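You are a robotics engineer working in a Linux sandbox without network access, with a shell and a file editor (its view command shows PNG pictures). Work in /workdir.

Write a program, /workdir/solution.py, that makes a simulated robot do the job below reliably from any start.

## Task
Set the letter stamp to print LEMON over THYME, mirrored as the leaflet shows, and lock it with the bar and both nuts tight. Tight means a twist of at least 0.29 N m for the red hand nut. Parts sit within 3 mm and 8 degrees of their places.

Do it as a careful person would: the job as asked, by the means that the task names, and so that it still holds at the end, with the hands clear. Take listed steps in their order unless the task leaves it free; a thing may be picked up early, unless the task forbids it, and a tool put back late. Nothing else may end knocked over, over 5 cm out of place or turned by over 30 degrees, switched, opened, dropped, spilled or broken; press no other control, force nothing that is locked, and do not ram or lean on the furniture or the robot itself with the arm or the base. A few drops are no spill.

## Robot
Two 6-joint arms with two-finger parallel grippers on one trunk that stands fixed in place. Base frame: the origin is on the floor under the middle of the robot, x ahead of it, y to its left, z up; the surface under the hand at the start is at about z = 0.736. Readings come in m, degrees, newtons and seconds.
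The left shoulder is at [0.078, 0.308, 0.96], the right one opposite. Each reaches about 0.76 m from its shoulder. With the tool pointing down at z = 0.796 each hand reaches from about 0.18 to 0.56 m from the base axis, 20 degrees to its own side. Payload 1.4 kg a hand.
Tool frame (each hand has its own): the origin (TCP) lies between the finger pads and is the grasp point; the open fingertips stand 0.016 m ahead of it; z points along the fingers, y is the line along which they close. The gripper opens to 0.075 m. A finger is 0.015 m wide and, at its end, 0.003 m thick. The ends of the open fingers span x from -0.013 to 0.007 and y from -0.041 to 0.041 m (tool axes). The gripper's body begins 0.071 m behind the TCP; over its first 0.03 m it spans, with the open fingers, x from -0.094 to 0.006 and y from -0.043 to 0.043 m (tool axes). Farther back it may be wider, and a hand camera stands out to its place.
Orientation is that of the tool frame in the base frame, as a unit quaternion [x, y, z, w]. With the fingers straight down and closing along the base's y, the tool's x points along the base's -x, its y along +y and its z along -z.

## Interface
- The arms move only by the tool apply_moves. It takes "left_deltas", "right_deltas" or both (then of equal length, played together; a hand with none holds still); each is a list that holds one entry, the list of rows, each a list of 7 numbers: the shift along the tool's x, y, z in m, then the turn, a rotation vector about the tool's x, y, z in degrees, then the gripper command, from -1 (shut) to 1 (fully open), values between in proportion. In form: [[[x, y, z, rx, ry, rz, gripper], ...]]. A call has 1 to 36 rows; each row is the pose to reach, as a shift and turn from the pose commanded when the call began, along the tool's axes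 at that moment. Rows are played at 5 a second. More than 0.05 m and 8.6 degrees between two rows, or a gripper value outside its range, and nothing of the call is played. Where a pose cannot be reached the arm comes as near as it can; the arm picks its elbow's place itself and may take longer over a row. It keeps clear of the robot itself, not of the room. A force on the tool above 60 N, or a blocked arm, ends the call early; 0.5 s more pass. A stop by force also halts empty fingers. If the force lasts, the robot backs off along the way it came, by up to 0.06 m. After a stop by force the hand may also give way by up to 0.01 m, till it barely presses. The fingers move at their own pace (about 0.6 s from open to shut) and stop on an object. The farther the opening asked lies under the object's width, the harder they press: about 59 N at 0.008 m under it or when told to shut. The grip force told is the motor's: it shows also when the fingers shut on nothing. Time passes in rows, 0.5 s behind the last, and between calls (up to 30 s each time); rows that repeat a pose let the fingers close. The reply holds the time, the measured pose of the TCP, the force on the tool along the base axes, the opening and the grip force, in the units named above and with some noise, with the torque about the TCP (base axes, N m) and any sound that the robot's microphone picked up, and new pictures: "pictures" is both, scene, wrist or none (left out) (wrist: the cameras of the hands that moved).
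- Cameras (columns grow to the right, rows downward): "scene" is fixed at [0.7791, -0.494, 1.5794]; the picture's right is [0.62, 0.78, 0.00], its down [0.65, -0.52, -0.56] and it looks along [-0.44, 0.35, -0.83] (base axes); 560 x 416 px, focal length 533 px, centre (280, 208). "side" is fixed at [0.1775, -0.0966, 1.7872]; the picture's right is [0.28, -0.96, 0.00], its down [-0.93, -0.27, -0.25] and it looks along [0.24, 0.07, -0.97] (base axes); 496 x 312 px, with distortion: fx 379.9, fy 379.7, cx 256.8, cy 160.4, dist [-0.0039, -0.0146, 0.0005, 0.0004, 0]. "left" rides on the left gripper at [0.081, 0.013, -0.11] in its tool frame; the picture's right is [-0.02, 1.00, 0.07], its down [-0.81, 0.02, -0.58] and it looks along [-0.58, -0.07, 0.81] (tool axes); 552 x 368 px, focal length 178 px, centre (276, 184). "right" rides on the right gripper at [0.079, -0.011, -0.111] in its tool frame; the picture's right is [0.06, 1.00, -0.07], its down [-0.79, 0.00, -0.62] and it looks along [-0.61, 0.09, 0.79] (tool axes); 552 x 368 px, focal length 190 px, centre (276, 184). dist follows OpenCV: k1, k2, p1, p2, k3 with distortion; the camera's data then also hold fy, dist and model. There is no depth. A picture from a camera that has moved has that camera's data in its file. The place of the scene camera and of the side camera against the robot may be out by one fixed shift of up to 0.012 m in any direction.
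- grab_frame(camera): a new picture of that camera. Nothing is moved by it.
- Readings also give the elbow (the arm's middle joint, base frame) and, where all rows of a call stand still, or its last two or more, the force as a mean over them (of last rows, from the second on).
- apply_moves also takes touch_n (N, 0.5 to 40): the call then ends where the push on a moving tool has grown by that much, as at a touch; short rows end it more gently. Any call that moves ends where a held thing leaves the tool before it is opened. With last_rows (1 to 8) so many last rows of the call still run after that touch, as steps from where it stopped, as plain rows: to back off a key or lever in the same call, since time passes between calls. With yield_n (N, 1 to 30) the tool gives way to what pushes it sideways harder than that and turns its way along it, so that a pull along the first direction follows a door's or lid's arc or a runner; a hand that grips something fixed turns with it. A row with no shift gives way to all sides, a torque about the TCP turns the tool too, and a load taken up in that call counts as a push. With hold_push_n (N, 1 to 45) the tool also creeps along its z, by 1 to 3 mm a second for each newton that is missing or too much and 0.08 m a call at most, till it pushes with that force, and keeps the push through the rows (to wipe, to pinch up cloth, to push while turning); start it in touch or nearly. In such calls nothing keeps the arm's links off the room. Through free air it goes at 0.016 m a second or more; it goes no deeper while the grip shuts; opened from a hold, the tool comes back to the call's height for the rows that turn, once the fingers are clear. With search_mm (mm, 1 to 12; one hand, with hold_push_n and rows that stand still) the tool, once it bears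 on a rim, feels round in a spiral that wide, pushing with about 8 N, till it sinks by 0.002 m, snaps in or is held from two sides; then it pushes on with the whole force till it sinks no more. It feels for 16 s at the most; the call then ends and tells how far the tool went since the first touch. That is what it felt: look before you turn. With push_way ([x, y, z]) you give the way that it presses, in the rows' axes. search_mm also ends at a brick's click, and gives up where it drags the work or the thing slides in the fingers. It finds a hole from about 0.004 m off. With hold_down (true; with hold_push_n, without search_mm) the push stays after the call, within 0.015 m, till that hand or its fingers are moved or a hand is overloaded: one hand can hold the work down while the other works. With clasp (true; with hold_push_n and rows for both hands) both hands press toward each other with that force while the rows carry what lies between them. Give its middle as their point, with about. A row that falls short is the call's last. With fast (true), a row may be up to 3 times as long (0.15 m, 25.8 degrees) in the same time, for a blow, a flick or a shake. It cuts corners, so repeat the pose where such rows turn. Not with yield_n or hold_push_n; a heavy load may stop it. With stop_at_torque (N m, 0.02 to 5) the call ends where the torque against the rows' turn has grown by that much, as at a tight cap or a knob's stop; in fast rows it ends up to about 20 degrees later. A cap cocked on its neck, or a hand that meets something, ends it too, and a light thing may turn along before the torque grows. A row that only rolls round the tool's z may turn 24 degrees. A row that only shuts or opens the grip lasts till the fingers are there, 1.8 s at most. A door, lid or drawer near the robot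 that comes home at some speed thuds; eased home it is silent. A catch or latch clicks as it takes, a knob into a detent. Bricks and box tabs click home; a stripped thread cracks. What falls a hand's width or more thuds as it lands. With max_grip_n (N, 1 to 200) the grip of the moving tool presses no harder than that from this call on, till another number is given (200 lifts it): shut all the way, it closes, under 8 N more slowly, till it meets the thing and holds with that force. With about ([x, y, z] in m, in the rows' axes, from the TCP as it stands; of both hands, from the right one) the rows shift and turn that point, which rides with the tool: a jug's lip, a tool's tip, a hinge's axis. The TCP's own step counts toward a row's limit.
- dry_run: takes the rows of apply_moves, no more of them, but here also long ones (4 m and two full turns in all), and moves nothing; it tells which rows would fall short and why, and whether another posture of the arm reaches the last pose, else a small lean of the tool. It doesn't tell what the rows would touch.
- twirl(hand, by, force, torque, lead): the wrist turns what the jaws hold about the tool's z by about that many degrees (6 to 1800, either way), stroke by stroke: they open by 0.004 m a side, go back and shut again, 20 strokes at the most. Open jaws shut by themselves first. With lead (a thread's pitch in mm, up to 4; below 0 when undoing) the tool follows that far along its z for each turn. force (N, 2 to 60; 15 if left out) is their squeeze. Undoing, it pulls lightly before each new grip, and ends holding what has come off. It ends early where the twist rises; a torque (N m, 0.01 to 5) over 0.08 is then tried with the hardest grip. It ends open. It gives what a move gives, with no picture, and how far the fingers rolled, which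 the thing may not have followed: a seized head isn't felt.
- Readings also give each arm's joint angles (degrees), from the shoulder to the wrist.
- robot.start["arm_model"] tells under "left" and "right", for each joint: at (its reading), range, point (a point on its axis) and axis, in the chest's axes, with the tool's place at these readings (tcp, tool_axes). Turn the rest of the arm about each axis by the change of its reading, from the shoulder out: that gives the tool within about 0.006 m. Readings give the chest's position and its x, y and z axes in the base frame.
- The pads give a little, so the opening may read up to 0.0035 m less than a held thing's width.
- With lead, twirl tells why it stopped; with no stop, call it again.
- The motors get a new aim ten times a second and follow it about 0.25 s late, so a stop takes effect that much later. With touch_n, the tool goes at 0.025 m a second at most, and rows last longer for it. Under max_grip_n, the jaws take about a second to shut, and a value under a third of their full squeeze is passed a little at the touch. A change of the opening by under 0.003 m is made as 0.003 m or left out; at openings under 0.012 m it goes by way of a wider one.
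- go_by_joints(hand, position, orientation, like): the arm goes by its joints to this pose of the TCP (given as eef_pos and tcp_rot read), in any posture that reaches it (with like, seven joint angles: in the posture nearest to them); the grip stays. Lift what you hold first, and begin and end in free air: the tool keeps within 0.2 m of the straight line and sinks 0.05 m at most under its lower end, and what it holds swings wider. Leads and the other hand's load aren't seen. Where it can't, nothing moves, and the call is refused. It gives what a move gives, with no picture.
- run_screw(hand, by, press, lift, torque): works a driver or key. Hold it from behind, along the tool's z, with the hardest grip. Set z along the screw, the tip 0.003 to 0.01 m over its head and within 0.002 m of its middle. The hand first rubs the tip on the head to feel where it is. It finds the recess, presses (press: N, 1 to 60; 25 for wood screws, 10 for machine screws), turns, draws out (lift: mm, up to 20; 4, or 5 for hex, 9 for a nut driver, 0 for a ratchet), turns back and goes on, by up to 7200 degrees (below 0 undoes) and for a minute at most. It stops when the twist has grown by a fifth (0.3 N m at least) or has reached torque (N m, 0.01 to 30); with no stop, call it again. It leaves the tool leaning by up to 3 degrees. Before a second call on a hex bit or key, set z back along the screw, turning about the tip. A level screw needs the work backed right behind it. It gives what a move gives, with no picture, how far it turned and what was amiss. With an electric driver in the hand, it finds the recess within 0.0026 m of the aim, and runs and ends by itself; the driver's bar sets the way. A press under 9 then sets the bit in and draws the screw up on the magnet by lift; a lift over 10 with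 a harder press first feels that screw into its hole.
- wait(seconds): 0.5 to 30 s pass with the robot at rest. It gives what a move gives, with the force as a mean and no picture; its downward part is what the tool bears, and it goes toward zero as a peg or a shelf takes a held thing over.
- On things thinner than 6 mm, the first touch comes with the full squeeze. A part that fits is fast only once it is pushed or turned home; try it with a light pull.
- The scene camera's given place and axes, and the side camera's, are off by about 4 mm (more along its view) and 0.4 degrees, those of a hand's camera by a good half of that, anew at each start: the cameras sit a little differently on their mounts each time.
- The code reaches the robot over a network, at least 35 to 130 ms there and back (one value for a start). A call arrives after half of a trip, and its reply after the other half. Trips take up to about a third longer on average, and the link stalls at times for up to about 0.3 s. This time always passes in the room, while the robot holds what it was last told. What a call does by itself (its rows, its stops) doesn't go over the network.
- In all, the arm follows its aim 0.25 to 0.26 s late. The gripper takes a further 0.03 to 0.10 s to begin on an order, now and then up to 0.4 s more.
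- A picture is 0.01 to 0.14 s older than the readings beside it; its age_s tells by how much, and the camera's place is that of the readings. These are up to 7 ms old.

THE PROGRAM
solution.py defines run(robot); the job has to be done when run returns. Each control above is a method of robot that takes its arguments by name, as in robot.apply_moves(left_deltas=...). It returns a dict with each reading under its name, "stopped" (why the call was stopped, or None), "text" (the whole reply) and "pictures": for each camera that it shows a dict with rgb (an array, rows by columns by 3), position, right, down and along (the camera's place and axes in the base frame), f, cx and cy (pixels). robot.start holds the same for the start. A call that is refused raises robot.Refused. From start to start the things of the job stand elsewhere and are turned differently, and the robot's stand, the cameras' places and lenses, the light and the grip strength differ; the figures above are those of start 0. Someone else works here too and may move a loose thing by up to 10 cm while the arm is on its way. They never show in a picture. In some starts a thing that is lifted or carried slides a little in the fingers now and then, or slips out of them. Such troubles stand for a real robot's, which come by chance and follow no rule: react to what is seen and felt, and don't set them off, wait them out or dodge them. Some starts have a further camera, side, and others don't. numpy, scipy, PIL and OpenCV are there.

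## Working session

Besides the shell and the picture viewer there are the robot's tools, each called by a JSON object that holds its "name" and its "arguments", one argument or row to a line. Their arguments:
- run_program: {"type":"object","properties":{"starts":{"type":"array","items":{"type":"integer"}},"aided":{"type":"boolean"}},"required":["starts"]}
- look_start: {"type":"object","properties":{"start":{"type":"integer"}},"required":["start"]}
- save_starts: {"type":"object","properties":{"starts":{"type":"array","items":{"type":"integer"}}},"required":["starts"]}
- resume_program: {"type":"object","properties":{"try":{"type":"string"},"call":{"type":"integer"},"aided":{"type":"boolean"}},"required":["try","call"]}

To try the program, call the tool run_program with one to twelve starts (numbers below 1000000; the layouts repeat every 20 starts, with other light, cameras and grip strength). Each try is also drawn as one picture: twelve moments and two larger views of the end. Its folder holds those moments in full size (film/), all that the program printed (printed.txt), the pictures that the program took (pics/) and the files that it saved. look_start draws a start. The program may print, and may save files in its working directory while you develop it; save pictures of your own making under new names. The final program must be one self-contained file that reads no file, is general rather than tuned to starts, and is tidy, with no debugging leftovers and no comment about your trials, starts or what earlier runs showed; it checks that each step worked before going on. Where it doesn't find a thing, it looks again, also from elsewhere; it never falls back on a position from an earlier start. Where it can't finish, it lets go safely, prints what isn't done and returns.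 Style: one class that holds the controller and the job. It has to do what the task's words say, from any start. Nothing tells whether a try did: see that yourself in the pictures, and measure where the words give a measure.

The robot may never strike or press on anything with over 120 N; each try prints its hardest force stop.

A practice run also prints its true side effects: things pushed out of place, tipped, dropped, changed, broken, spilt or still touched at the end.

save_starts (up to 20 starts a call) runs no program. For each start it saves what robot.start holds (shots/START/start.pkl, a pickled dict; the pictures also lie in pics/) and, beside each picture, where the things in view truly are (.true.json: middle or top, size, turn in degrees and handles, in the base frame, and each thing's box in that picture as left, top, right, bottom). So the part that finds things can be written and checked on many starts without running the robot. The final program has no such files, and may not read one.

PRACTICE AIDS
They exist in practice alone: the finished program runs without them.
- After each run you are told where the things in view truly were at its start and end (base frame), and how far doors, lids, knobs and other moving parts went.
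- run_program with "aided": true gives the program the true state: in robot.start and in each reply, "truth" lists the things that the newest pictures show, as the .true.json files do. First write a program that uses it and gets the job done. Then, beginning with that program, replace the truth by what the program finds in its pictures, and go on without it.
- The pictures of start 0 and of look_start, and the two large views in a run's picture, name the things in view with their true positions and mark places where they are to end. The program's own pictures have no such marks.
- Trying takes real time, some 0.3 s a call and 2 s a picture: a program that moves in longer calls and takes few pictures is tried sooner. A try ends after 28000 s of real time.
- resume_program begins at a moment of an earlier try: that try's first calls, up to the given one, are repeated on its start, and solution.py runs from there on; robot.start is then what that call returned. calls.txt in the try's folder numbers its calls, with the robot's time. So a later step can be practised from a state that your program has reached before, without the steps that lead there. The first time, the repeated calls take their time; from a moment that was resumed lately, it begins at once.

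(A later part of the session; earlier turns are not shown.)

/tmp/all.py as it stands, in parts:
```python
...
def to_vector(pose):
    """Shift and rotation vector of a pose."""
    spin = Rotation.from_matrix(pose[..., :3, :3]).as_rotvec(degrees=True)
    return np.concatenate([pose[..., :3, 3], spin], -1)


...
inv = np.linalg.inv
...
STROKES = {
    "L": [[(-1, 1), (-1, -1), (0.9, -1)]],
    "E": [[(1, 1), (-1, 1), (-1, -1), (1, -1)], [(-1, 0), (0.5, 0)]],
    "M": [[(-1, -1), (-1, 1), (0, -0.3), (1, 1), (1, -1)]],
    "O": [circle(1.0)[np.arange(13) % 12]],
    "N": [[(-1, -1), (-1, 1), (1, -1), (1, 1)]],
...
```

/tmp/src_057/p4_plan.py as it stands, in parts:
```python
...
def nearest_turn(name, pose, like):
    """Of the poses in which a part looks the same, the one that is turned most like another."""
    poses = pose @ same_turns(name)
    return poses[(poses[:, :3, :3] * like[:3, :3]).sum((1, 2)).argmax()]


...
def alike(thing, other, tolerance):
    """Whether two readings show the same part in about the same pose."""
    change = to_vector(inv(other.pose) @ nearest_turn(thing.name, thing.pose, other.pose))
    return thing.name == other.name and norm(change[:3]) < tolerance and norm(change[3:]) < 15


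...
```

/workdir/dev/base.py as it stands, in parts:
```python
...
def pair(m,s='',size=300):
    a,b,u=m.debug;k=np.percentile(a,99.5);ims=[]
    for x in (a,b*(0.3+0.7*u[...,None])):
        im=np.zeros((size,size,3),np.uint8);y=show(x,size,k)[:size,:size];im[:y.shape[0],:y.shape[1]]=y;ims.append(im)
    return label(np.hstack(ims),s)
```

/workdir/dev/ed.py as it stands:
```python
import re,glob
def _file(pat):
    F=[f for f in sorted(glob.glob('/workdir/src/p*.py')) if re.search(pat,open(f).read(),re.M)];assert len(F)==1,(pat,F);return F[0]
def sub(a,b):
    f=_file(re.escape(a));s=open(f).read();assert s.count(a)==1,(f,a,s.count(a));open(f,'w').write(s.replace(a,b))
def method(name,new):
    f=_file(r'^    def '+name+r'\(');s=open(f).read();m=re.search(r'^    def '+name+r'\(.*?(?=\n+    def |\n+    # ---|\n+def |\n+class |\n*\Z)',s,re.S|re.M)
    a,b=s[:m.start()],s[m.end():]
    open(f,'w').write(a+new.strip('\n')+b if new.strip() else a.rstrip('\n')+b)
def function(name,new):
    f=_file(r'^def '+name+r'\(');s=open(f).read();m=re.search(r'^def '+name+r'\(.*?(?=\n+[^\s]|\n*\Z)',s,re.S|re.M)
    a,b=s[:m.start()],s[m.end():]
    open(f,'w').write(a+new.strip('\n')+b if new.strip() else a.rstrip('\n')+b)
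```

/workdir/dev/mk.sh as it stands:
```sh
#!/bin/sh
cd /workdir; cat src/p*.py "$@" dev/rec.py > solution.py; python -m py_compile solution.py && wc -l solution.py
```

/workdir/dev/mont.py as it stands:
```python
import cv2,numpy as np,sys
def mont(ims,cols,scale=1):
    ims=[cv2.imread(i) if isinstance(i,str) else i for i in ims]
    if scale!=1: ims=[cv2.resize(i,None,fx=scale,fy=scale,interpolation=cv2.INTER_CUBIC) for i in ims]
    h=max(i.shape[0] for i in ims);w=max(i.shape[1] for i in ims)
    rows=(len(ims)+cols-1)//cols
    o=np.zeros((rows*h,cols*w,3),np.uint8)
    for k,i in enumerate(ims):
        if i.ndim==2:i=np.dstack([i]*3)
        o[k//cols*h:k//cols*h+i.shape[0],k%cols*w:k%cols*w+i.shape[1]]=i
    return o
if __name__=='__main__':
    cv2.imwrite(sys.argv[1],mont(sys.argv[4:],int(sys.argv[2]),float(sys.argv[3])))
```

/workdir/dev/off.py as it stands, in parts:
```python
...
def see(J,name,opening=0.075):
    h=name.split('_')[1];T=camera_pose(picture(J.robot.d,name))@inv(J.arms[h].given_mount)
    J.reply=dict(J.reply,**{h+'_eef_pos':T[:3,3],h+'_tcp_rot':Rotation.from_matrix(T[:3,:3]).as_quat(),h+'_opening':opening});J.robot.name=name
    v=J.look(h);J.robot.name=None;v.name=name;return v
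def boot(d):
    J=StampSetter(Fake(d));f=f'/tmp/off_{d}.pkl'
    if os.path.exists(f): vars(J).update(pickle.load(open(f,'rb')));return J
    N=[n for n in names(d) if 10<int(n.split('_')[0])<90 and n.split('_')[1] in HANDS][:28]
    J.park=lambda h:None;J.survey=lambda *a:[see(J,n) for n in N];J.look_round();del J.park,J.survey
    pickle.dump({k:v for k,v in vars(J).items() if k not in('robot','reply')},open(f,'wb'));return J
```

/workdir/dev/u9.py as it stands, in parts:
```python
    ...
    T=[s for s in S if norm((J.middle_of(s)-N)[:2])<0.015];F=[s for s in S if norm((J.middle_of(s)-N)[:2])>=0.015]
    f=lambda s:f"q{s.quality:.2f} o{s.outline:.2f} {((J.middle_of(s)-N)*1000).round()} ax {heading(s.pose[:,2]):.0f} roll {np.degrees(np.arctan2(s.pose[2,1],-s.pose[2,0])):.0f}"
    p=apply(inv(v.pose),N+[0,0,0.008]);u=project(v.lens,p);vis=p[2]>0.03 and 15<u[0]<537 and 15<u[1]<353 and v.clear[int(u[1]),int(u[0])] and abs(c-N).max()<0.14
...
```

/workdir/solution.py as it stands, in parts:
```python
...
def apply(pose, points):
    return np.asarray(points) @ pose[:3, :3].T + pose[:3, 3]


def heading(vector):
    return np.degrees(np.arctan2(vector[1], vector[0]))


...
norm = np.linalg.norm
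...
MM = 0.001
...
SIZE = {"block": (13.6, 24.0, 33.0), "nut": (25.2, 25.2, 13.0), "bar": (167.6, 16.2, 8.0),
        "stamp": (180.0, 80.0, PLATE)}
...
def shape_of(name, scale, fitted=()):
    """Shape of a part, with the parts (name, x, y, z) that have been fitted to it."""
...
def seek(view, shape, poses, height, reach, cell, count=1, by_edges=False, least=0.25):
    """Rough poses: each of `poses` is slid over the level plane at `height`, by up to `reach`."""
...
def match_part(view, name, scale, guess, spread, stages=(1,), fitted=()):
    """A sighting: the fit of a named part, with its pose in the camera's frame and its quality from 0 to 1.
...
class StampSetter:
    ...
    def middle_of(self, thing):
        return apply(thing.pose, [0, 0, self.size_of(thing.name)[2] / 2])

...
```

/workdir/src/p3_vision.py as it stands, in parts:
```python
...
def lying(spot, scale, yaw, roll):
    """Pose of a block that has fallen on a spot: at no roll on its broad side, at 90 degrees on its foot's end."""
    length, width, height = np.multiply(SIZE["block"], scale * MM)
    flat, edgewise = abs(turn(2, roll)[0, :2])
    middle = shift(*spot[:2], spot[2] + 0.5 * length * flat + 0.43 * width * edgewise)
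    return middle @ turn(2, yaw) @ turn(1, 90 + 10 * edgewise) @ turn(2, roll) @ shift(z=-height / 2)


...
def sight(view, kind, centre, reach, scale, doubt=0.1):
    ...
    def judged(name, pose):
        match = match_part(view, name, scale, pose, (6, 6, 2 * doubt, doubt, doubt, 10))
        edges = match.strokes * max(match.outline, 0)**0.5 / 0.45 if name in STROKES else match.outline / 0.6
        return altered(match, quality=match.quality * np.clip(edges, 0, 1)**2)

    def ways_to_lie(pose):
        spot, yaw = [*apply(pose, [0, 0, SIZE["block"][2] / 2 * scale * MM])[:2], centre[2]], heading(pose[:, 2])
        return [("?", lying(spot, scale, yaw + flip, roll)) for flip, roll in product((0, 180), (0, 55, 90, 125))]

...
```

```bash
cd /workdir; cat > dev/u10.py <<'E'
exec(open('/workdir/dev/off.py').read())
d='057_start511';J=boot(d);N=np.array([0.414,0.024,J.table]);ims=[]
sh=shape_of('?',J.scale)
for n in sys.argv[1:]:
    v=see(J,n)
    for roll in (0,90):
        poses=lying(N,J.scale,np.arange(0,360,15),roll)
        found=seek(v,sh,poses,N[2]+SIZE['block'][0]*J.scale*MM,0.14,0.0012,30,by_edges=True,least=0.1)
        for rank,(lk,pose) in enumerate(found):
            mid=apply(pose,[0,0,SIZE['block'][2]/2*J.scale*MM])
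            if norm((mid-N)[:2])<0.015:
                print(n,'roll',roll,'rank',rank,f'like {lk:.2f}',((mid-N)*1000).round(),f'ax {heading(pose[:,2]):.0f}')
                res=[]
                for flip,r in product((0,180),(0,55,90,125)):
                    g=lying([*mid[:2],N[2]],J.scale,heading(pose[:,2])+flip,r)
                    for st in ((1,),(2,1)):
                        m=match_part(v,'?',J.scale,g,(6,6,0.2,0.1,0.1,10),st);res.append((m.quality*min(m.outline/0.6,1)**2,flip,r,st,m))
                res.sort(key=lambda r:-r[0])
                for q,flip,r,st,m in res[:3]: print(f'    q {q:.2f} flip {flip} roll {r} {st} score {m.score:.2f} out {m.outline:.2f} tint {m.tint} ax {heading(m.pose[:,2]):.0f}',((J.middle_of(m)-N)*1000).round())
                if hasattr(res[0][-1],'debug'): ims.append(pair(res[0][-1],n,150))
cv2.imwrite('/workdir/dev/a.png',mont(ims[:15],5))
E
sh dev/mk.sh >/dev/null; cp runs/057_start500/solution.py /tmp/final_057.py; time python dev/u10.py 341_left 348_right 480_right 564_left 362_left
```

```text
341_left roll 0 rank 2 like 0.60 [ 0. -1.  6.] ax 90
    q 0.67 flip 0 roll 90 (2, 1) score 0.74 out 0.74 tint [ 0.15 -0.33] ax 83 [-1. -0. 10.]
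    q 0.47 flip 180 roll 90 (2, 1) score 0.53 out 0.62 tint [ 0.15 -0.33] ax -97 [-1.  0. 10.]
    q 0.42 flip 0 roll 90 (1,) score 0.53 out 0.56 tint [ 0.15 -0.34] ax 88 [ 0. -0. 10.]
341_left roll 90 rank 0 like 0.65 [ 0. -1. 10.] ax 75
    q 0.72 flip 0 roll 90 (2, 1) score 0.80 out 0.79 tint [ 0.14 -0.33] ax 82 [-1. -0. 10.]
    q 0.46 flip 180 roll 90 (2, 1) score 0.51 out 0.65 tint [ 0.15 -0.33] ax -98 [-1.  0. 10.]
    q 0.44 flip 0 roll 90 (1,) score 0.51 out 0.59 tint [ 0.15 -0.34] ax 78 [ 0. -0. 10.]
341_left roll 90 rank 28 like 0.46 [12.  0. 10.] ax 90
    q 0.09 flip 0 roll 125 (2, 1) score 0.40 out 0.30 tint [ 0.04 -0.37] ax 89 [ 7. -0. 12.]
    q 0.05 flip 0 roll 90 (1,) score 0.32 out 0.25 tint [-0.05 -0.4 ] ax 89 [11. -0. 10.]
    q 0.04 flip 180 roll 90 (2, 1) score 0.38 out 0.22 tint [-0.07 -0.39] ax -93 [11. -2. 10.]
348_right roll 0 rank 1 like 0.50 [-1. -5.  6.] ax 75
    q 0.58 flip 0 roll 0 (1,) score 0.65 out 0.62 tint [ 0.24 -0.59] ax 79 [-1. -4.  6.]
    q 0.56 flip 0 roll 0 (2, 1) score 0.63 out 0.60 tint [ 0.24 -0.6 ] ax 81 [-1. -3.  6.]
    q 0.31 flip 0 roll 90 (2, 1) score 0.63 out 0.44 tint [ 0.24 -0.6 ] ax 78 [-1. -3. 10.]
348_right roll 90 rank 8 like 0.43 [-2. -4. 10.] ax 75
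    q 0.57 flip 0 roll 0 (2, 1) score 0.63 out 0.61 tint [ 0.24 -0.6 ] ax 82 [-1. -3.  6.]
    q 0.51 flip 0 roll 0 (1,) score 0.60 out 0.58 tint [ 0.24 -0.59] ax 79 [-2. -3.  6.]
    q 0.33 flip 0 roll 55 (2, 1) score 0.54 out 0.49 tint [ 0.23 -0.61] ax 78 [ 2. -3. 12.]
348_right roll 90 rank 25 like 0.36 [-13.   5.  10.] ax 0
    q 0.26 flip 180 roll 0 (2, 1) score 0.54 out 0.44 tint [ 0.24 -0.61] ax 174 [-18.   2.   6.]
    q 0.03 flip 180 roll 55 (2, 1) score 0.18 out 0.27 tint [ 0.24 -0.63] ax -179 [-17.   3.  12.]
    q 0.03 flip 0 roll 90 (1,) score 0.29 out 0.21 tint [ 0.24 -0.61] ax 1 [-12.   5.  10.]
480_right roll 0 rank 2 like 0.49 [-2. -5.  6.] ax 75
    q 0.58 flip 0 roll 0 (1,) score 0.65 out 0.66 tint [ 0.24 -0.59] ax 79 [-2. -3.  6.]
    q 0.56 flip 0 roll 0 (2, 1) score 0.62 out 0.62 tint [ 0.24 -0.59] ax 82 [-2. -3.  6.]
    q 0.45 flip 0 roll 90 (2, 1) score 0.66 out 0.52 tint [ 0.24 -0.59] ax 81 [-2. -2. 10.]
480_right roll 90 rank 3 like 0.49 [-2. -4. 10.] ax 75
    q 0.58 flip 0 roll 0 (1,) score 0.64 out 0.65 tint [ 0.24 -0.59] ax 79 [-2. -3.  6.]
    q 0.56 flip 0 roll 0 (2, 1) score 0.62 out 0.60 tint [ 0.24 -0.59] ax 82 [-2. -3.  6.]
    q 0.45 flip 0 roll 90 (2, 1) score 0.64 out 0.53 tint [ 0.24 -0.59] ax 80 [-2. -2. 10.]
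564_left roll 0 rank 0 like 0.65 [ 2. -5.  6.] ax -90
    q 0.66 flip 180 roll 90 (2, 1) score 0.78 out 0.58 tint [ 0.15 -0.32] ax 81 [-0. -1. 10.]
    q 0.46 flip 0 roll 90 (1,) score 0.51 out 0.62 tint [ 0.14 -0.32] ax -91 [ 2. -5. 10.]
    q 0.38 flip 180 roll 90 (1,) score 0.43 out 0.64 tint [ 0.14 -0.33] ax 89 [ 1. -3. 10.]
564_left roll 90 rank 0 like 0.77 [ 2. -4. 10.] ax 75
    q 0.62 flip 0 roll 90 (2, 1) score 0.78 out 0.57 tint [ 0.15 -0.32] ax 81 [-0. -1. 10.]
    q 0.60 flip 0 roll 90 (1,) score 0.66 out 0.64 tint [ 0.15 -0.33] ax 83 [ 0. -2. 10.]
    q 0.35 flip 180 roll 90 (2, 1) score 0.56 out 0.50 tint [ 0.15 -0.32] ax -94 [-0. -3. 10.]
362_left roll 0 rank 1 like 0.60 [0. 1. 6.] ax 75
    q 0.64 flip 0 roll 90 (2, 1) score 0.71 out 0.76 tint [ 0.16 -0.41] ax 82 [ 2.  1. 10.]
    q 0.61 flip 0 roll 0 (2, 1) score 0.67 out 0.67 tint [ 0.16 -0.4 ] ax 78 [-0.  2.  6.]
    q 0.60 flip 0 roll 0 (1,) score 0.67 out 0.67 tint [ 0.16 -0.4 ] ax 77 [-0.  2.  6.]
362_left roll 0 rank 5 like 0.43 [8. 0. 6.] ax 75
    q 0.51 flip 0 roll 125 (2, 1) score 0.69 out 0.55 tint [ 0.16 -0.47] ax 81 [ 8.  1. 12.]
    q 0.49 flip 0 roll 125 (1,) score 0.70 out 0.53 tint [ 0.16 -0.47] ax 78 [ 8.  1. 12.]
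    q 0.49 flip 0 roll 55 (2, 1) score 0.65 out 0.55 tint [ 0.15 -0.42] ax 77 [ 5.  1. 12.]
362_left roll 90 rank 0 like 0.60 [ 2.  1. 10.] ax 90
    q 0.71 flip 0 roll 55 (1,) score 0.79 out 0.74 tint [ 0.16 -0.41] ax 81 [ 4.  1. 12.]
    q 0.64 flip 0 roll 90 (2, 1) score 0.71 out 0.75 tint [ 0.16 -0.41] ax 84 [ 2.  1. 10.]
    q 0.63 flip 0 roll 90 (1,) score 0.70 out 0.76 tint [ 0.16 -0.41] ax 85 [ 2.  1. 10.]
362_left roll 90 rank 5 like 0.46 [11.  0. 10.] ax 75
    q 0.50 flip 0 roll 125 (2, 1) score 0.67 out 0.55 tint [ 0.16 -0.47] ax 82 [ 8.  1. 12.]
    q 0.41 flip 0 roll 55 (2, 1) score 0.63 out 0.51 tint [ 0.15 -0.42] ax 77 [ 5.  1. 12.]
    q 0.33 flip 0 roll 0 (1,) score 0.71 out 0.43 tint [ 0.07 -0.46] ax 76 [8. 0. 6.]
362_left roll 90 rank 25 like 0.34 [-10.  -8.  10.] ax 180
    q 0.04 flip 0 roll 0 (2, 1) score 0.39 out 0.20 tint [ 0.16 -0.42] ax 176 [-7. -7.  6.]
    q 0.02 flip 0 roll 90 (1,) score 0.37 out 0.16 tint [ 0.17 -0.43] ax -177 [-9. -8. 10.]
    q 0.02 flip 180 roll 0 (2, 1) score 0.41 out 0.14 tint [ 0.17 -0.43] ax 1 [-8. -7.  6.]
real	0m12.069s
user	0m11.756s
sys	0m0.219s
```

```bash
cd /workdir; python - <<'E'
exec(open('dev/ed.py').read())
sub('''        match = match_part(view, name, scale, pose, (6, 6, 2 * doubt, doubt, doubt, 10))
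''','''        stages = (2, 1) if name == "?" and doubt < 1 else (1,)
        match = match_part(view, name, scale, pose, (6, 6, 2 * doubt, doubt, doubt, 10), stages)
''')
E
sh dev/mk.sh >/dev/null; (python dev/u9.py 0 > /tmp/u0.txt &  python dev/u9.py 1 > /tmp/u1.txt; wait); cat /tmp/u0.txt /tmp/u1.txt | sort -n; python dev/mont.py dev/a.png 1 1 dev/a0.png dev/a1.png
```

```text
337_right 4.5s vis  
341_left 5.4s vis TRUE q0.66 o0.72 [-0. -0. 10.] ax 83 roll 90 
348_right 7.8s vis TRUE q0.57 o0.61 [-2. -3.  6.] ax 82 roll -0 
354_left 5.2s vis  
362_left 6.1s vis TRUE q0.64 o0.76 [ 2.  1. 10.] ax 82 roll 90 
379_left 2.0s   FALSE q0.54 o0.51 [117. 196.  10.] ax -3 roll 90
384_right 6.4s vis  
386_right 8.6s   FALSE q0.60 o0.56 [244. -65.  10.] ax 82 roll 90
390_left 8.4s   FALSE q0.61 o0.53 [266.  69.  10.] ax -100 roll 90
480_right 8.3s vis TRUE q0.58 o0.66 [ 0. -2. 12.] ax 84 roll 55 
487_left 3.3s vis  
489_left 6.6s vis TRUE q0.60 o0.73 [ 3.  2. 10.] ax 85 roll 90 
491_left 6.5s vis TRUE q0.60 o0.60 [ 5.  3. 12.] ax 79 roll 55 FALSE q0.74 o0.68 [  39. -145.   12.] ax 117 roll 125
510_left 5.2s vis  
516_left 5.8s   FALSE q0.55 o0.56 [318. 236.  12.] ax 73 roll 55
524_left 5.3s   FALSE q0.64 o0.72 [313. 203.  12.] ax -105 roll 125
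597_left 3.9s   FALSE q0.67 o0.72 [308. 185.  12.] ax -104 roll 125
604_right 7.1s vis TRUE q0.72 o0.61 [-2. -3. 10.] ax 81 roll 90 
609_left 5.4s vis  FALSE q0.81 o0.63 [ 89. -29.  12.] ax -10 roll 55
619_left 7.0s vis TRUE q0.68 o0.64 [-3.  1. 10.] ax 82 roll 90 
628_left 6.6s vis TRUE q0.62 o0.73 [ 2.  1. 10.] ax 85 roll 90 
669_left 6.2s vis  
675_left 7.2s   FALSE q0.53 o0.55 [269.  19.  10.] ax 82 roll 90
```

View /workdir/dev/a.png

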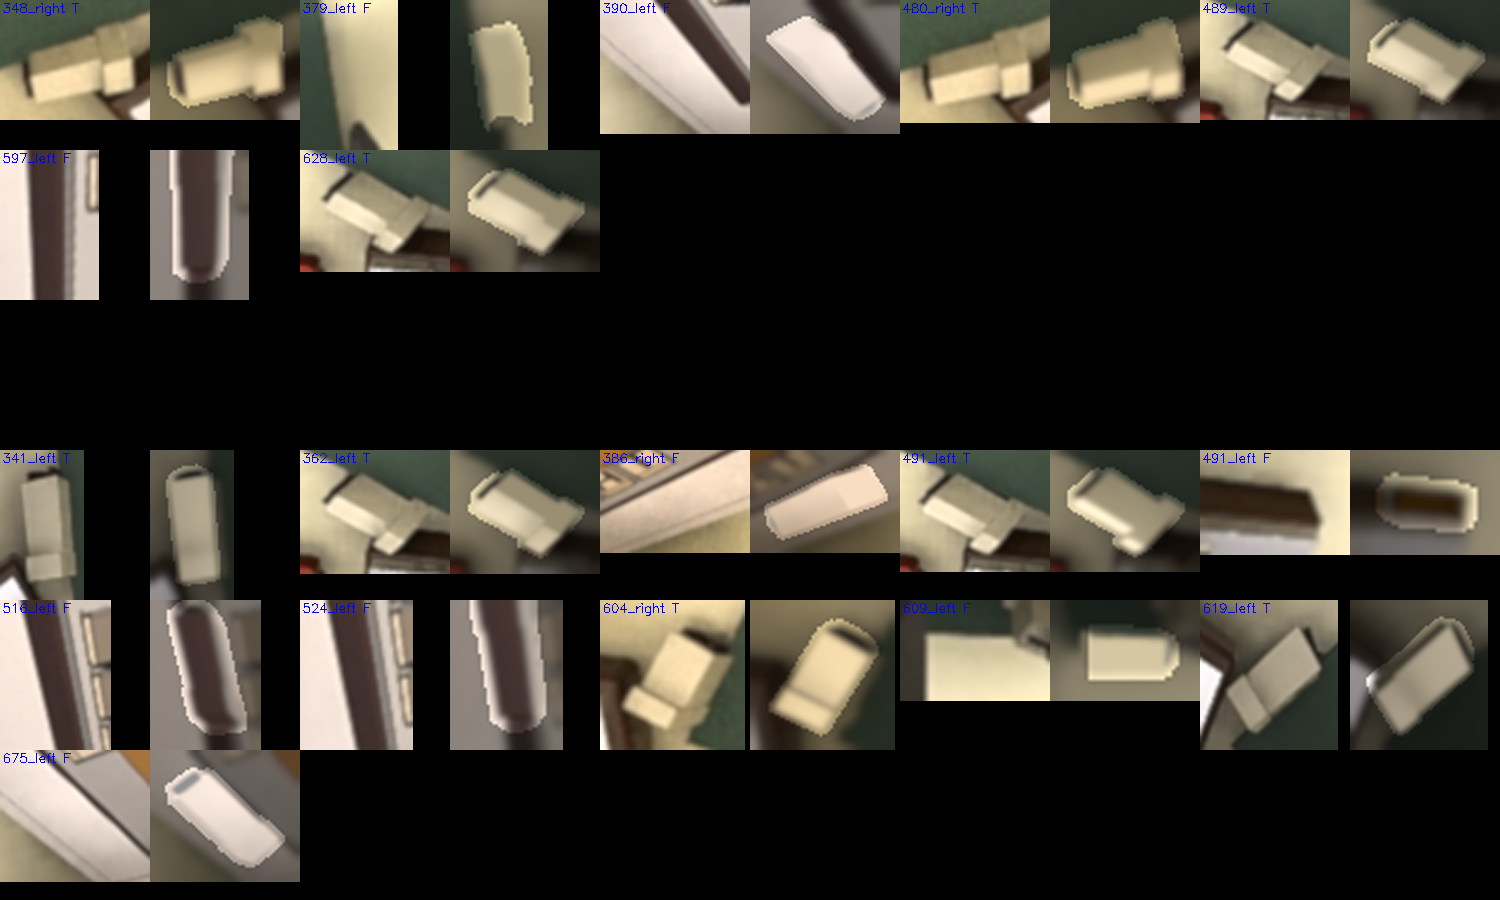

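```bash
cd /workdir; sed -i 's/o{s.outline:.2f} /o{s.outline:.2f} st{s.strokes:.2f} de{s.detail:.2f} ti{s.tint} /' dev/u9.py; (python dev/u9.py 0 > /tmp/u0.txt &  python dev/u9.py 1 > /tmp/u1.txt; wait); cat /tmp/u0.txt /tmp/u1.txt | sort -n | grep "q0"; python - <<'E'
exec(open('/workdir/dev/off.py').read())
J=boot('057_start511');print(J.limits,J.middle)
E
grep -n "def widen_limits" -A8 src/*.py; grep -n "def nearest_turn" -B8 -A8 src/*.py; grep -n "alike(" src/*.py; grep -n "SYMMETRY =" src/*.py
```

```text
341_left 6.0s vis TRUE q0.66 o0.72 st0.68 de0.97 ti[ 0.15 -0.33] [-0. -0. 10.] ax 83 roll 90 
348_right 8.2s vis TRUE q0.57 o0.61 st0.51 de0.84 ti[ 0.24 -0.59] [-2. -3.  6.] ax 82 roll -0 
362_left 5.9s vis TRUE q0.64 o0.76 st0.65 de0.90 ti[ 0.16 -0.41] [ 2.  1. 10.] ax 82 roll 90 
379_left 1.9s   FALSE q0.54 o0.51 st-0.34 de0.00 ti[ 0.15 -0.52] [117. 196.  10.] ax -3 roll 90
386_right 8.5s   FALSE q0.60 o0.56 st-0.04 de0.52 ti[ 0.26 -0.3 ] [244. -65.  10.] ax 82 roll 90
390_left 7.8s   FALSE q0.61 o0.53 st0.04 de0.37 ti[ 0.15 -0.11] [266.  69.  10.] ax -100 roll 90
480_right 7.9s vis TRUE q0.58 o0.66 st0.60 de0.83 ti[ 0.23 -0.6 ] [ 0. -2. 12.] ax 84 roll 55 
489_left 6.7s vis TRUE q0.60 o0.73 st0.65 de0.91 ti[ 0.15 -0.41] [ 3.  2. 10.] ax 85 roll 90 
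491_left 6.3s vis TRUE q0.60 o0.60 st0.65 de0.94 ti[ 0.15 -0.42] [ 5.  3. 12.] ax 79 roll 55 FALSE q0.74 o0.68 st-0.14 de-0.71 ti[0.19 0.  ] [  39. -145.   12.] ax 117 roll 125
516_left 6.5s   FALSE q0.55 o0.56 st0.01 de0.38 ti[ 0.44 -0.14] [318. 236.  12.] ax 73 roll 55
524_left 5.1s   FALSE q0.64 o0.72 st-0.26 de0.91 ti[ 0.4  -0.13] [313. 203.  12.] ax -105 roll 125
597_left 3.8s   FALSE q0.67 o0.72 st-0.30 de0.71 ti[ 0.45 -0.14] [308. 185.  12.] ax -104 roll 125
604_right 6.9s vis TRUE q0.72 o0.61 st0.68 de0.97 ti[ 0.25 -0.54] [-2. -3. 10.] ax 81 roll 90 
609_left 4.9s vis  FALSE q0.81 o0.63 st-0.33 de0.00 ti[ 0.13 -0.45] [ 89. -29.  12.] ax -10 roll 55
619_left 5.7s vis TRUE q0.68 o0.64 st0.67 de0.96 ti[ 0.15 -0.34] [-3.  1. 10.] ax 82 roll 90 
628_left 6.4s vis TRUE q0.62 o0.73 st0.66 de0.89 ti[ 0.16 -0.41] [ 2.  1. 10.] ax 85 roll 90 
675_left 7.1s   FALSE q0.53 o0.55 st-0.04 de0.06 ti[ 0.15 -0.11] [269.  19.  10.] ax 82 roll 90
(np.float64(0.6536397411195936), np.float64(-0.675), np.float64(0.285)) [ 0.46 -0.2 ]
src/p5_job.py:215:    def widen_limits(self, *places):
src/p5_job.py-216-        for x, y, _ in places:
src/p5_job.py-217-            far, right, left = self.limits
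src/p5_job.py-218-            self.limits = max(far, x + 0.025), min(right, y - 0.08), max(left, y + 0.08)
src/p5_job.py-219-
src/p5_job.py-220-    def view_from_above(self, hands, spot, distance, floor, roll=None):
src/p5_job.py-221-        """A picture of a spot by the best placed hand, with no part of it under `floor`; None if out of reach."""
src/p5_job.py-222-        tilts, rolls, ahead, aside = grid(range(-20, 61, 10), range(-100, 101, 20), (5, 15, 25), range(-45, 46, 15))
src/p5_job.py-223-        choices = []
src/p4_plan.py-103-    beyond = abs(apply(inv(pose), points) - [0, 0, size[2] / 2]) - size / 2
src/p4_plan.py-104-    return norm(np.maximum(beyond, 0), axis=-1) + np.minimum(beyond.max(-1), 0)
src/p4_plan.py-105-
src/p4_plan.py-106-
src/p4_plan.py-107-def same_turns(name):
src/p4_plan.py-108-    return turn(2, np.arange(0, 360, SYMMETRY.get(name, 360)))
src/p4_plan.py-109-
src/p4_plan.py-110-
src/p4_plan.py:111:def nearest_turn(name, pose, like):
src/p4_plan.py-112-    """Of the poses in which a part looks the same, the one that is turned most like another."""
src/p4_plan.py-113-    poses = pose @ same_turns(name)
src/p4_plan.py-114-    return poses[(poses[:, :3, :3] * like[:3, :3]).sum((1, 2)).argmax()]
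src/p4_plan.py-115-
src/p4_plan.py-116-
src/p4_plan.py-117-def along_ray(pose, eye, rise):
src/p4_plan.py-118-    """A pose that is slid along its line of sight until it has risen by that much."""
src/p4_plan.py-119-    ray = (pose - eye)[:3, 3]
src/p4_plan.py:123:def alike(thing, other, tolerance):
src/p6_look.py:309:                if any(alike(best, reading, 0.008) for reading in readings):
src/p2_shapes.py:11:SYMMETRY = {"nut": 60, "bar": 180, "stamp": 180, "O": 180, "N": 180, "H": 180, "?": 180}
```

```bash
cd /workdir; python - <<'E'
exec(open('dev/ed.py').read())
sub('''        edges = match.strokes * max(match.outline, 0)**0.5 / 0.45 if name in STROKES else match.outline / 0.6
''','''        if name in STROKES:
            edges = match.strokes * max(match.outline, 0)**0.5 / 0.45
        else:
            edges = (match.outline + 0.5 * (match.strokes - 0.1) * (name == "?")) / 0.6
''')
sub('product((0, 180), (0, 55, 90, 125))','product((0, 180), (0, 90))')
function('alike','''def alike(thing, other, tolerance):
    """Whether two readings show the same part in about the same pose; a fallen block may lie on either side."""
    turned = norm(to_vector(inv(other.pose) @ nearest_turn(thing.name, thing.pose, other.pose))[3:])
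    if thing.name == "?":
        turned = np.degrees(norm((thing.pose - other.pose)[:, 2]))
    return thing.name == other.name and norm((thing.pose - other.pose)[:2, 3]) < tolerance and turned < 15
''')
E
sh dev/mk.sh >/dev/null; (python dev/u9.py 0 > /tmp/u0.txt &  python dev/u9.py 1 > /tmp/u1.txt; wait); cat /tmp/u0.txt /tmp/u1.txt | sort -n; sed -n 120,135p src/p4_plan.py; cat src/p5_job.py
```

```text
337_right 3.0s vis  
341_left 3.5s vis TRUE q0.66 o0.72 st0.68 de0.97 ti[ 0.15 -0.33] [-0. -0. 10.] ax 83 roll 90 
348_right 4.8s vis TRUE q0.72 o0.38 st0.67 de0.98 ti[ 0.24 -0.59] [-3. -3. 10.] ax 85 roll 90 
354_left 3.1s vis TRUE q0.58 o0.42 st0.51 de0.89 ti[ 0.15 -0.36] [ 0.  4. 10.] ax 79 roll 90 
357_right 1.2s   FALSE q0.76 o0.28 st0.75 de0.74 ti[-0.31 -0.65] [ 131. -331.    6.] ax 90 roll -0
362_left 3.5s vis TRUE q0.64 o0.76 st0.65 de0.90 ti[ 0.16 -0.41] [ 2.  1. 10.] ax 82 roll 90 
364_left 2.1s   FALSE q0.63 o0.32 st0.59 de0.64 ti[-0.35 -0.39] [ 41. 187.   6.] ax 178 roll -0
366_left 1.6s   FALSE q0.78 o0.31 st0.69 de0.71 ti[-0.3  -0.44] [149. 186.   6.] ax -3 roll 0
370_right 1.1s   FALSE q0.58 o0.33 st0.50 de0.25 ti[-0.26 -0.65] [ 116. -475.    6.] ax -2 roll -0
372_right 1.5s   FALSE q0.73 o0.29 st0.70 de0.75 ti[-0.23 -0.64] [ 120. -472.    6.] ax 1 roll -0
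374_right 1.3s   FALSE q0.80 o0.31 st0.70 de0.77 ti[-0.29 -0.62] [ 128. -322.    6.] ax -1 roll 0
379_left 1.3s   FALSE q0.63 o0.27 st0.64 de0.58 ti[-0.24 -0.39] [ 20. 178.   6.] ax 87 roll -0
382_right 3.4s   FALSE q0.54 o0.29 st0.55 de0.77 ti[-0.3  -0.64] [   6. -463.    6.] ax 176 roll 0
384_right 4.1s vis  
386_right 5.2s   FALSE q0.68 o0.49 st0.37 de0.50 ti[ 0.26 -0.3 ] [ 255. -106.   10.] ax -96 roll 90
390_left 5.2s   FALSE q0.54 o0.53 st0.04 de0.37 ti[ 0.15 -0.11] [266.  69.  10.] ax -100 roll 90
480_right 4.6s vis TRUE q0.69 o0.45 st0.68 de0.97 ti[ 0.24 -0.58] [-3. -2. 10.] ax 85 roll 90 
487_left 2.1s vis  
489_left 3.8s vis TRUE q0.60 o0.73 st0.65 de0.91 ti[ 0.15 -0.41] [ 3.  2. 10.] ax 85 roll 90 
491_left 3.8s vis TRUE q0.59 o0.71 st0.69 de0.91 ti[ 0.16 -0.41] [ 2.  2. 10.] ax 86 roll 90 
494_right 1.1s   FALSE q0.59 o0.27 st0.64 de0.77 ti[-0.32 -0.62] [ 130. -338.    6.] ax 92 roll -0
496_right 1.4s   FALSE q0.58 o0.27 st0.59 de0.21 ti[-0.23 -0.63] [  -3. -461.    6.] ax -91 roll -0
498_right 2.6s   FALSE q0.83 o0.32 st0.68 de0.82 ti[-0.28 -0.63] [   3. -325.    6.] ax 88 roll 0
510_left 2.8s vis  
518_left 1.7s   FALSE q0.60 o0.28 st0.67 de0.61 ti[-0.32 -0.45] [145. 188.   6.] ax 3 roll 0
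604_right 4.2s vis TRUE q0.72 o0.61 st0.68 de0.97 ti[ 0.25 -0.54] [-2. -3. 10.] ax 81 roll 90 
609_left 3.4s vis TRUE q0.60 o0.43 st0.54 de0.93 ti[ 0.15 -0.35] [ 0.  4. 10.] ax 78 roll 90 
619_left 3.9s vis TRUE q0.68 o0.64 st0.67 de0.96 ti[ 0.15 -0.34] [-3.  1. 10.] ax 82 roll 90 
628_left 3.9s vis TRUE q0.62 o0.73 st0.66 de0.89 ti[ 0.16 -0.41] [ 2.  1. 10.] ax 85 roll 90 
631_right 1.1s   FALSE q0.64 o0.28 st0.66 de0.66 ti[-0.31 -0.66] [ 125. -468.    6.] ax -94 roll -0
635_right 1.0s   FALSE q0.76 o0.32 st0.66 de0.91 ti[-0.34 -0.6 ] [ 116. -474.    6.] ax -2 roll -0
643_right 3.5s   FALSE q0.53 o0.24 st0.60 de0.81 ti[-0.23 -0.63] [   2. -325.    6.] ax 86 roll 0
669_left 3.2s vis  
685_left 2.8s   FALSE q0.55 o0.33 st0.65 de0.83 ti[ 0.16 -0.5 ] [189. 169.   6.] ax 179 roll -0
    return shift(*ray * rise / min(ray[2], -0.5 * norm(ray))) @ pose


def alike(thing, other, tolerance):
    """Whether two readings show the same part in about the same pose; a fallen block may lie on either side."""
    turned = norm(to_vector(inv(other.pose) @ nearest_turn(thing.name, thing.pose, other.pose))[3:])
    if thing.name == "?":
        turned = np.degrees(norm((thing.pose - other.pose)[:, 2]))
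    return thing.name == other.name and norm((thing.pose - other.pose)[:2, 3]) < tolerance and turned < 15


def dipped(scale, side, across, along, height, share=1.0, yaw=0.0):
    """Pose against its seat of a block that is tilted to dip one corner of its foot.

    The corner's place is given in mm from the pocket's corner under it: inward, and up from the rim.
    """


# ---------------------------------------------------------------- the controller and the job

OPEN, SHUT = 0.075, 0.0
FINGER_ROOM = 0.016
ROUGH_TABLE_HEIGHT = 0.736
TRAVEL_HEIGHT = 0.072
GROUND_CELL = 0.004
RELAY_COST = 4.0
TIGHT = 0.42
NUT_ROLLS = (-90, 0, 90)
PATIENCE = 6000
PARK = {hand: shift(0.28, 1.15 * ARM_BASE[hand][1], 0.95) @ DOWN for hand in HANDS}


class StampSetter:
    """A step that meets a setback raises InterruptedError and is begun again; RuntimeError gives the job up."""

    def __init__(self, robot):
        self.robot, self.reply = robot, robot.start
        self.table, self.scale = ROUGH_TABLE_HEIGHT, 1.0
        self.things, self.fitted, self.tight, self.arms = [], (), (), {}
        self.stamp = self.berth = self.ground = self.middle = None
        self.limits, self.relays, self.burdens = (0.5, -0.4, 0.4), 0, {}
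        for hand in HANDS:
            mount = inv(self.read_pose(hand)) @ camera_pose(robot.grab_frame(camera=hand)["pictures"][hand])
            self.arms[hand] = SimpleNamespace(aim=self.read_pose(hand), opening=OPEN, given_mount=mount, parked=False,
                                              errors=USUAL_ERRORS, trim=np.zeros(6), adrift=False,
                                              last_free=self.read_pose(hand), load=None, failures=[])

    # ------------------------------------------------------------ readings

    def read_pose(self, hand):
        pose = shift(*self.reply[hand + "_eef_pos"])
        pose[:3, :3] = Rotation.from_quat(self.reply[hand + "_tcp_rot"]).as_matrix()
        return pose

    def true_pose(self, hand, joints):
        return forward(hand, joints + joint_error(self.arms[hand].errors, joints))

    def tool(self, hand):
        return self.true_pose(hand, inverse(hand, self.read_pose(hand)))

    def joints_for(self, hand, poses):
        joints, errors = inverse(hand, poses), self.arms[hand].errors
        return joints - joint_error(errors, joints - joint_error(errors, joints))

    def mount(self, hand):
        arm = self.arms[hand]
        return arm.given_mount @ from_vector(arm.errors[10:] * VECTOR_UNIT)

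    def size_of(self, name):
        return np.multiply(SIZE[kind_of(name)], self.scale * MM)

    def corners_of(self, name, margin=0.0):
        length, width, height = self.size_of(name)
        outline = rectangle(length + 2 * margin, width + 2 * margin)
        return np.array([(x, y, z) for x, y in outline for z in (-margin, height + margin)])

    def on_stamp(self, place, stamps=None):
        """Pose of a place on the stamp, as it stands or in each of the given poses."""
        return (self.stamp.pose if stamps is None else stamps) @ shift(*np.multiply(place, self.scale * MM))

    def seat_pose(self, seat, stamps=None):
        return self.on_stamp((seat.x, seat.y, seat.z), stamps)

    def pending(self):
        """The seats that are not done with, in their order."""
        return [seat for seat in SEATS if seat not in (self.tight if seat.name == "nut" else self.fitted)]

    def look(self, hand):
        """A picture from a hand's camera, without the fingers and the gripper's body."""
        tool, opening = self.tool(hand), self.reply[hand + "_opening"]
        view = make_view(self.robot.grab_frame(camera=hand)["pictures"][hand], tool @ self.mount(hand))
        body = list(product((-0.09, 0.014), (-0.048, 0.048), (-0.066, -0.16)))
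        for corners in (finger_corners(-1, opening), finger_corners(1, opening), body):
            hide(view, apply(tool, corners))
        view.hand, view.joints = hand, inverse(hand, self.read_pose(hand))
        return view

    # ------------------------------------------------------------ moving

    def play(self, hand, joints, **options):
        """Runs through rows of joint angles; False if one of the stops in `options` ended them early."""
        arm = self.arms[hand]
        poses = nearest_reachable(hand, joints + arm.trim)
        for first in range(0, len(poses), 36):
            part = poses[first:first + 36]
            rows = [[*row, 2 * arm.opening / OPEN - 1] for row in to_vector(inv(arm.aim) @ part).tolist()]
            self.reply = self.robot.apply_moves(**{hand + "_deltas": [rows]}, fast=not options, **options)
            ended = self.reply["stopped"] or "out of reach" in self.reply["text"]
            arm.aim, arm.parked = part[-1], False
            for halted in HANDS if ended else ():
                self.arms[halted].aim, self.arms[halted].adrift = self.read_pose(halted), True
            if arm.load and self.reply[hand + "_opening"] < 0.4 * arm.load.width:
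                raise InterruptedError("the load slipped out")
            if ended and not options:
                raise InterruptedError(self.reply["stopped"] or "out of reach")
            if ended:
                return False
        return True

    def restate_aim(self, hand, aim):
        """After a stop it is only roughly known where the arms aim; this gives one an exact aim again."""
        arm = self.arms[hand]
        with suppress(self.robot.Refused):
            self.reply = self.robot.go_by_joints(
                hand=hand, position=aim[:3, 3].tolist(), like=list(self.reply[hand + "_joint angles"]),
                orientation=Rotation.from_matrix(aim[:3, :3]).as_quat().tolist())
            arm.adrift = self.reply["stopped"]
            arm.aim = self.read_pose(hand) if arm.adrift else aim
        note("  restated", arm.adrift, to_vector(inv(arm.aim) @ self.read_pose(hand)) / VECTOR_UNIT)

    def set_fingers(self, hand, opening):
        """Opens or shuts the fingers, with the arm's aim eased to where the arm is."""
        arm, joints = self.arms[hand], inverse(hand, self.read_pose(hand))
        if norm((arm.aim - self.read_pose(hand))[:3, 3]) > 0.002 and opening > arm.opening:
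            self.play(hand, [joints])
        arm.opening = opening
        self.play(hand, [joints, joints])

    def follow(self, hand, poses, **options):
        """Moves the tool through poses; each joint's aim leads by what its friction and delay hold it back."""
        joints = self.joints_for(hand, np.concatenate([[self.tool(hand)], poses, poses[-1:]]))
        steps = np.diff(joints, axis=0)
        lead = JOINT_FRICTION * np.clip(steps[:-1] / 0.002, -1, 1) + JOINT_DELAY * steps[1:]
        return self.play(hand, joints[1:-1] + lead, **options)

    def glide(self, hand, *goals, speed=0.06):
        """Moves the tool along straight lines; a long way down goes slowly and ends where the tool meets something."""
        guard = {"touch_n": 30} if (self.tool(hand) - goals[-1])[2, 3] > 0.028 else {}
        lines = []
        for begin, end in zip((self.tool(hand), *goals), goals):
            way = norm(to_vector(inv(begin) @ end) * [1, 1, 1, MM, MM, MM])
            lines.append(between(begin, end, ease(round(2.5 + 5 * way / (0.024 if guard else speed)))[1:]))
        if not self.follow(hand, np.concatenate(lines), **guard):
            raise InterruptedError("the hand met something")

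    def settle(self, hand, goal, tolerance=0.001):
        """Brings the tool to a pose in free air, learning how far its joints rest off their aims; gives the miss."""
        arm = self.arms[hand]
        for _ in range(3):
            q0 = inverse(hand, self.read_pose(hand))  #dev
            self.glide(hand, goal)
            short = self.joints_for(hand, goal) - inverse(hand, self.read_pose(hand))
            note("  settle", (goal - self.tool(hand))[:3, 3] * 1000, "dq", self.joints_for(hand, goal) - q0, "res", short, "trim", arm.trim)
            miss = norm((goal - self.tool(hand))[:3, 3])
            if miss < 0.007:
                arm.trim = np.clip(arm.trim + TRIM_GAIN * short.clip(-0.7, 0.7), -3 * TRIM_GAIN, 3 * TRIM_GAIN)
            if miss < tolerance:
                break
        return miss

    def riding_points(self, hand):
        """Outermost points of a hand and of its load, in the tool's frame."""
        arm = self.arms[hand]
        parts = [HAND_OUTLINE, finger_corners(-1, arm.opening), finger_corners(1, arm.opening)]
        if arm.load:
            parts.append(apply(arm.load.held, self.corners_of(arm.load.name)))
        return np.concatenate(parts)

    def raised(self, hand, pose):
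        """The pose above this one from which a hand may travel; where room is short there, it lies a little aside."""
        rise = max(0.0, self.table + TRAVEL_HEIGHT - lowest(pose, self.riding_points(hand)))
        offsets = spiral(0.003, 1000)
        poses = shift(*offsets.T, rise) @ pose
        return poses[(strain(hand, self.joints_for(hand, poses)) + norm(offsets, axis=1) / 0.035).argmin()]

    def rise(self, hand):
        tool = self.tool(hand)
        above = self.raised(hand, tool)
        way = (above - tool)[:3, 3]
        if way[2] > 0.005:
            clear = [shift(z=min(way[2], 0.03)) @ tool] if norm(way[:2]) > 0.004 else []
            self.glide(hand, *clear, above, speed=0.1)

    def travel(self, hand, goal):
        """Goes by the joints to a pose in free air, clear of the trunk and no lower than the straight line."""
        if goal is not PARK[hand]:
            self.park(other_than(hand))
        self.rise(hand)
        arm = self.arms[hand]
        if arm.adrift:
            self.restate_aim(hand, arm.aim)
        begin, end = inverse(hand, arm.aim), self.joints_for(hand, goal)
        for count in range(2, 80):
            share = ease(count)
            poses = self.true_pose(hand, begin + share[:, None] * (end - begin))
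            low = lowest(poses, self.riding_points(hand))
            poses[:, 2, 3] += np.maximum(low[0] + share * (low[-1] - low[0]) - low, 0)
            poses[:, 0, 3] += np.maximum(0.015 - trunk_room(hand, self.joints_for(hand, poses)), 0)
            steps = to_vector(inv(poses[:-1]) @ poses[1:])
            pace = max(norm(steps[:, :3], axis=1).max() / 0.05, norm(steps[:, 3:], axis=1).max() / 21)
            if pace < min(count / 7, 1)**2:
                break
        self.play(hand, self.joints_for(hand, np.concatenate([poses[1:], poses[-1:]])))
        arm.last_free = arm.aim

    def move_over(self, hand, pose):
        self.travel(hand, self.raised(hand, pose))

    def park(self, hand):
        if not self.arms[hand].parked:
            self.travel(hand, PARK[hand])
            self.arms[hand].parked = True

    def in_bounds(self, hand, poses):
        """Whether the hand keeps off the other hand, the table and whatever stands round the things."""
        x, y, z = np.moveaxis(carry_points(poses, HAND_OUTLINE), -1, 0)
        far, right, left = self.limits
        return ((x < far + 0.3 * (z - self.table)) & (y > right) & (y < left)
                & (y * np.sign(ARM_BASE[hand][1]) > -0.22) & (z > self.table)).all(-1)

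    def widen_limits(self, *places):
        for x, y, _ in places:
            far, right, left = self.limits
            self.limits = max(far, x + 0.025), min(right, y - 0.08), max(left, y + 0.08)

    def view_from_above(self, hands, spot, distance, floor, roll=None):
        """A picture of a spot by the best placed hand, with no part of it under `floor`; None if out of reach."""
        tilts, rolls, ahead, aside = grid(range(-20, 61, 10), range(-100, 101, 20), (5, 15, 25), range(-45, 46, 15))
        choices = []
        for hand in hands:
            poses = turn(2, heading(spot - ARM_BASE[hand])) @ turn(1, -tilts) @ turn(2, rolls) @ DOWN
            rays = (poses @ turn(1, -ahead) @ turn(0, aside))[:, :3, 2]
            poses[:, :3, 3] = spot - poses[:, :3, :3] @ self.mount(hand)[:3, 3]
            away = (self.table + floor - lowest(poses, self.riding_points(hand))) / np.maximum(-rays[:, 2], 1e-3)
            away = np.maximum(away, distance)
            poses[:, :3, 3] -= rays * away[:, None]
            change = rolls - (-inverse(hand, self.arms[hand].aim)[5] if roll is None else roll)
            cost = (5 * away + 5 * (1 + rays[:, 2]) + abs(change) / 120 + (aside / 60)**2 + ((ahead - 15) / 25)**2
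                    + 0.2 * strain(hand, self.joints_for(hand, poses)))
            cost[~self.in_bounds(hand, poses)] = np.inf
            choices.append((cost.min(), hand, poses[cost.argmin()]))
        cost, hand, pose = min(choices)
        if np.isinf(cost):
            return None
        self.rise(hand)
        self.arms[hand].opening = SHUT if self.arms[hand].load else OPEN
        self.travel(hand, pose)
        return self.look(hand)
```

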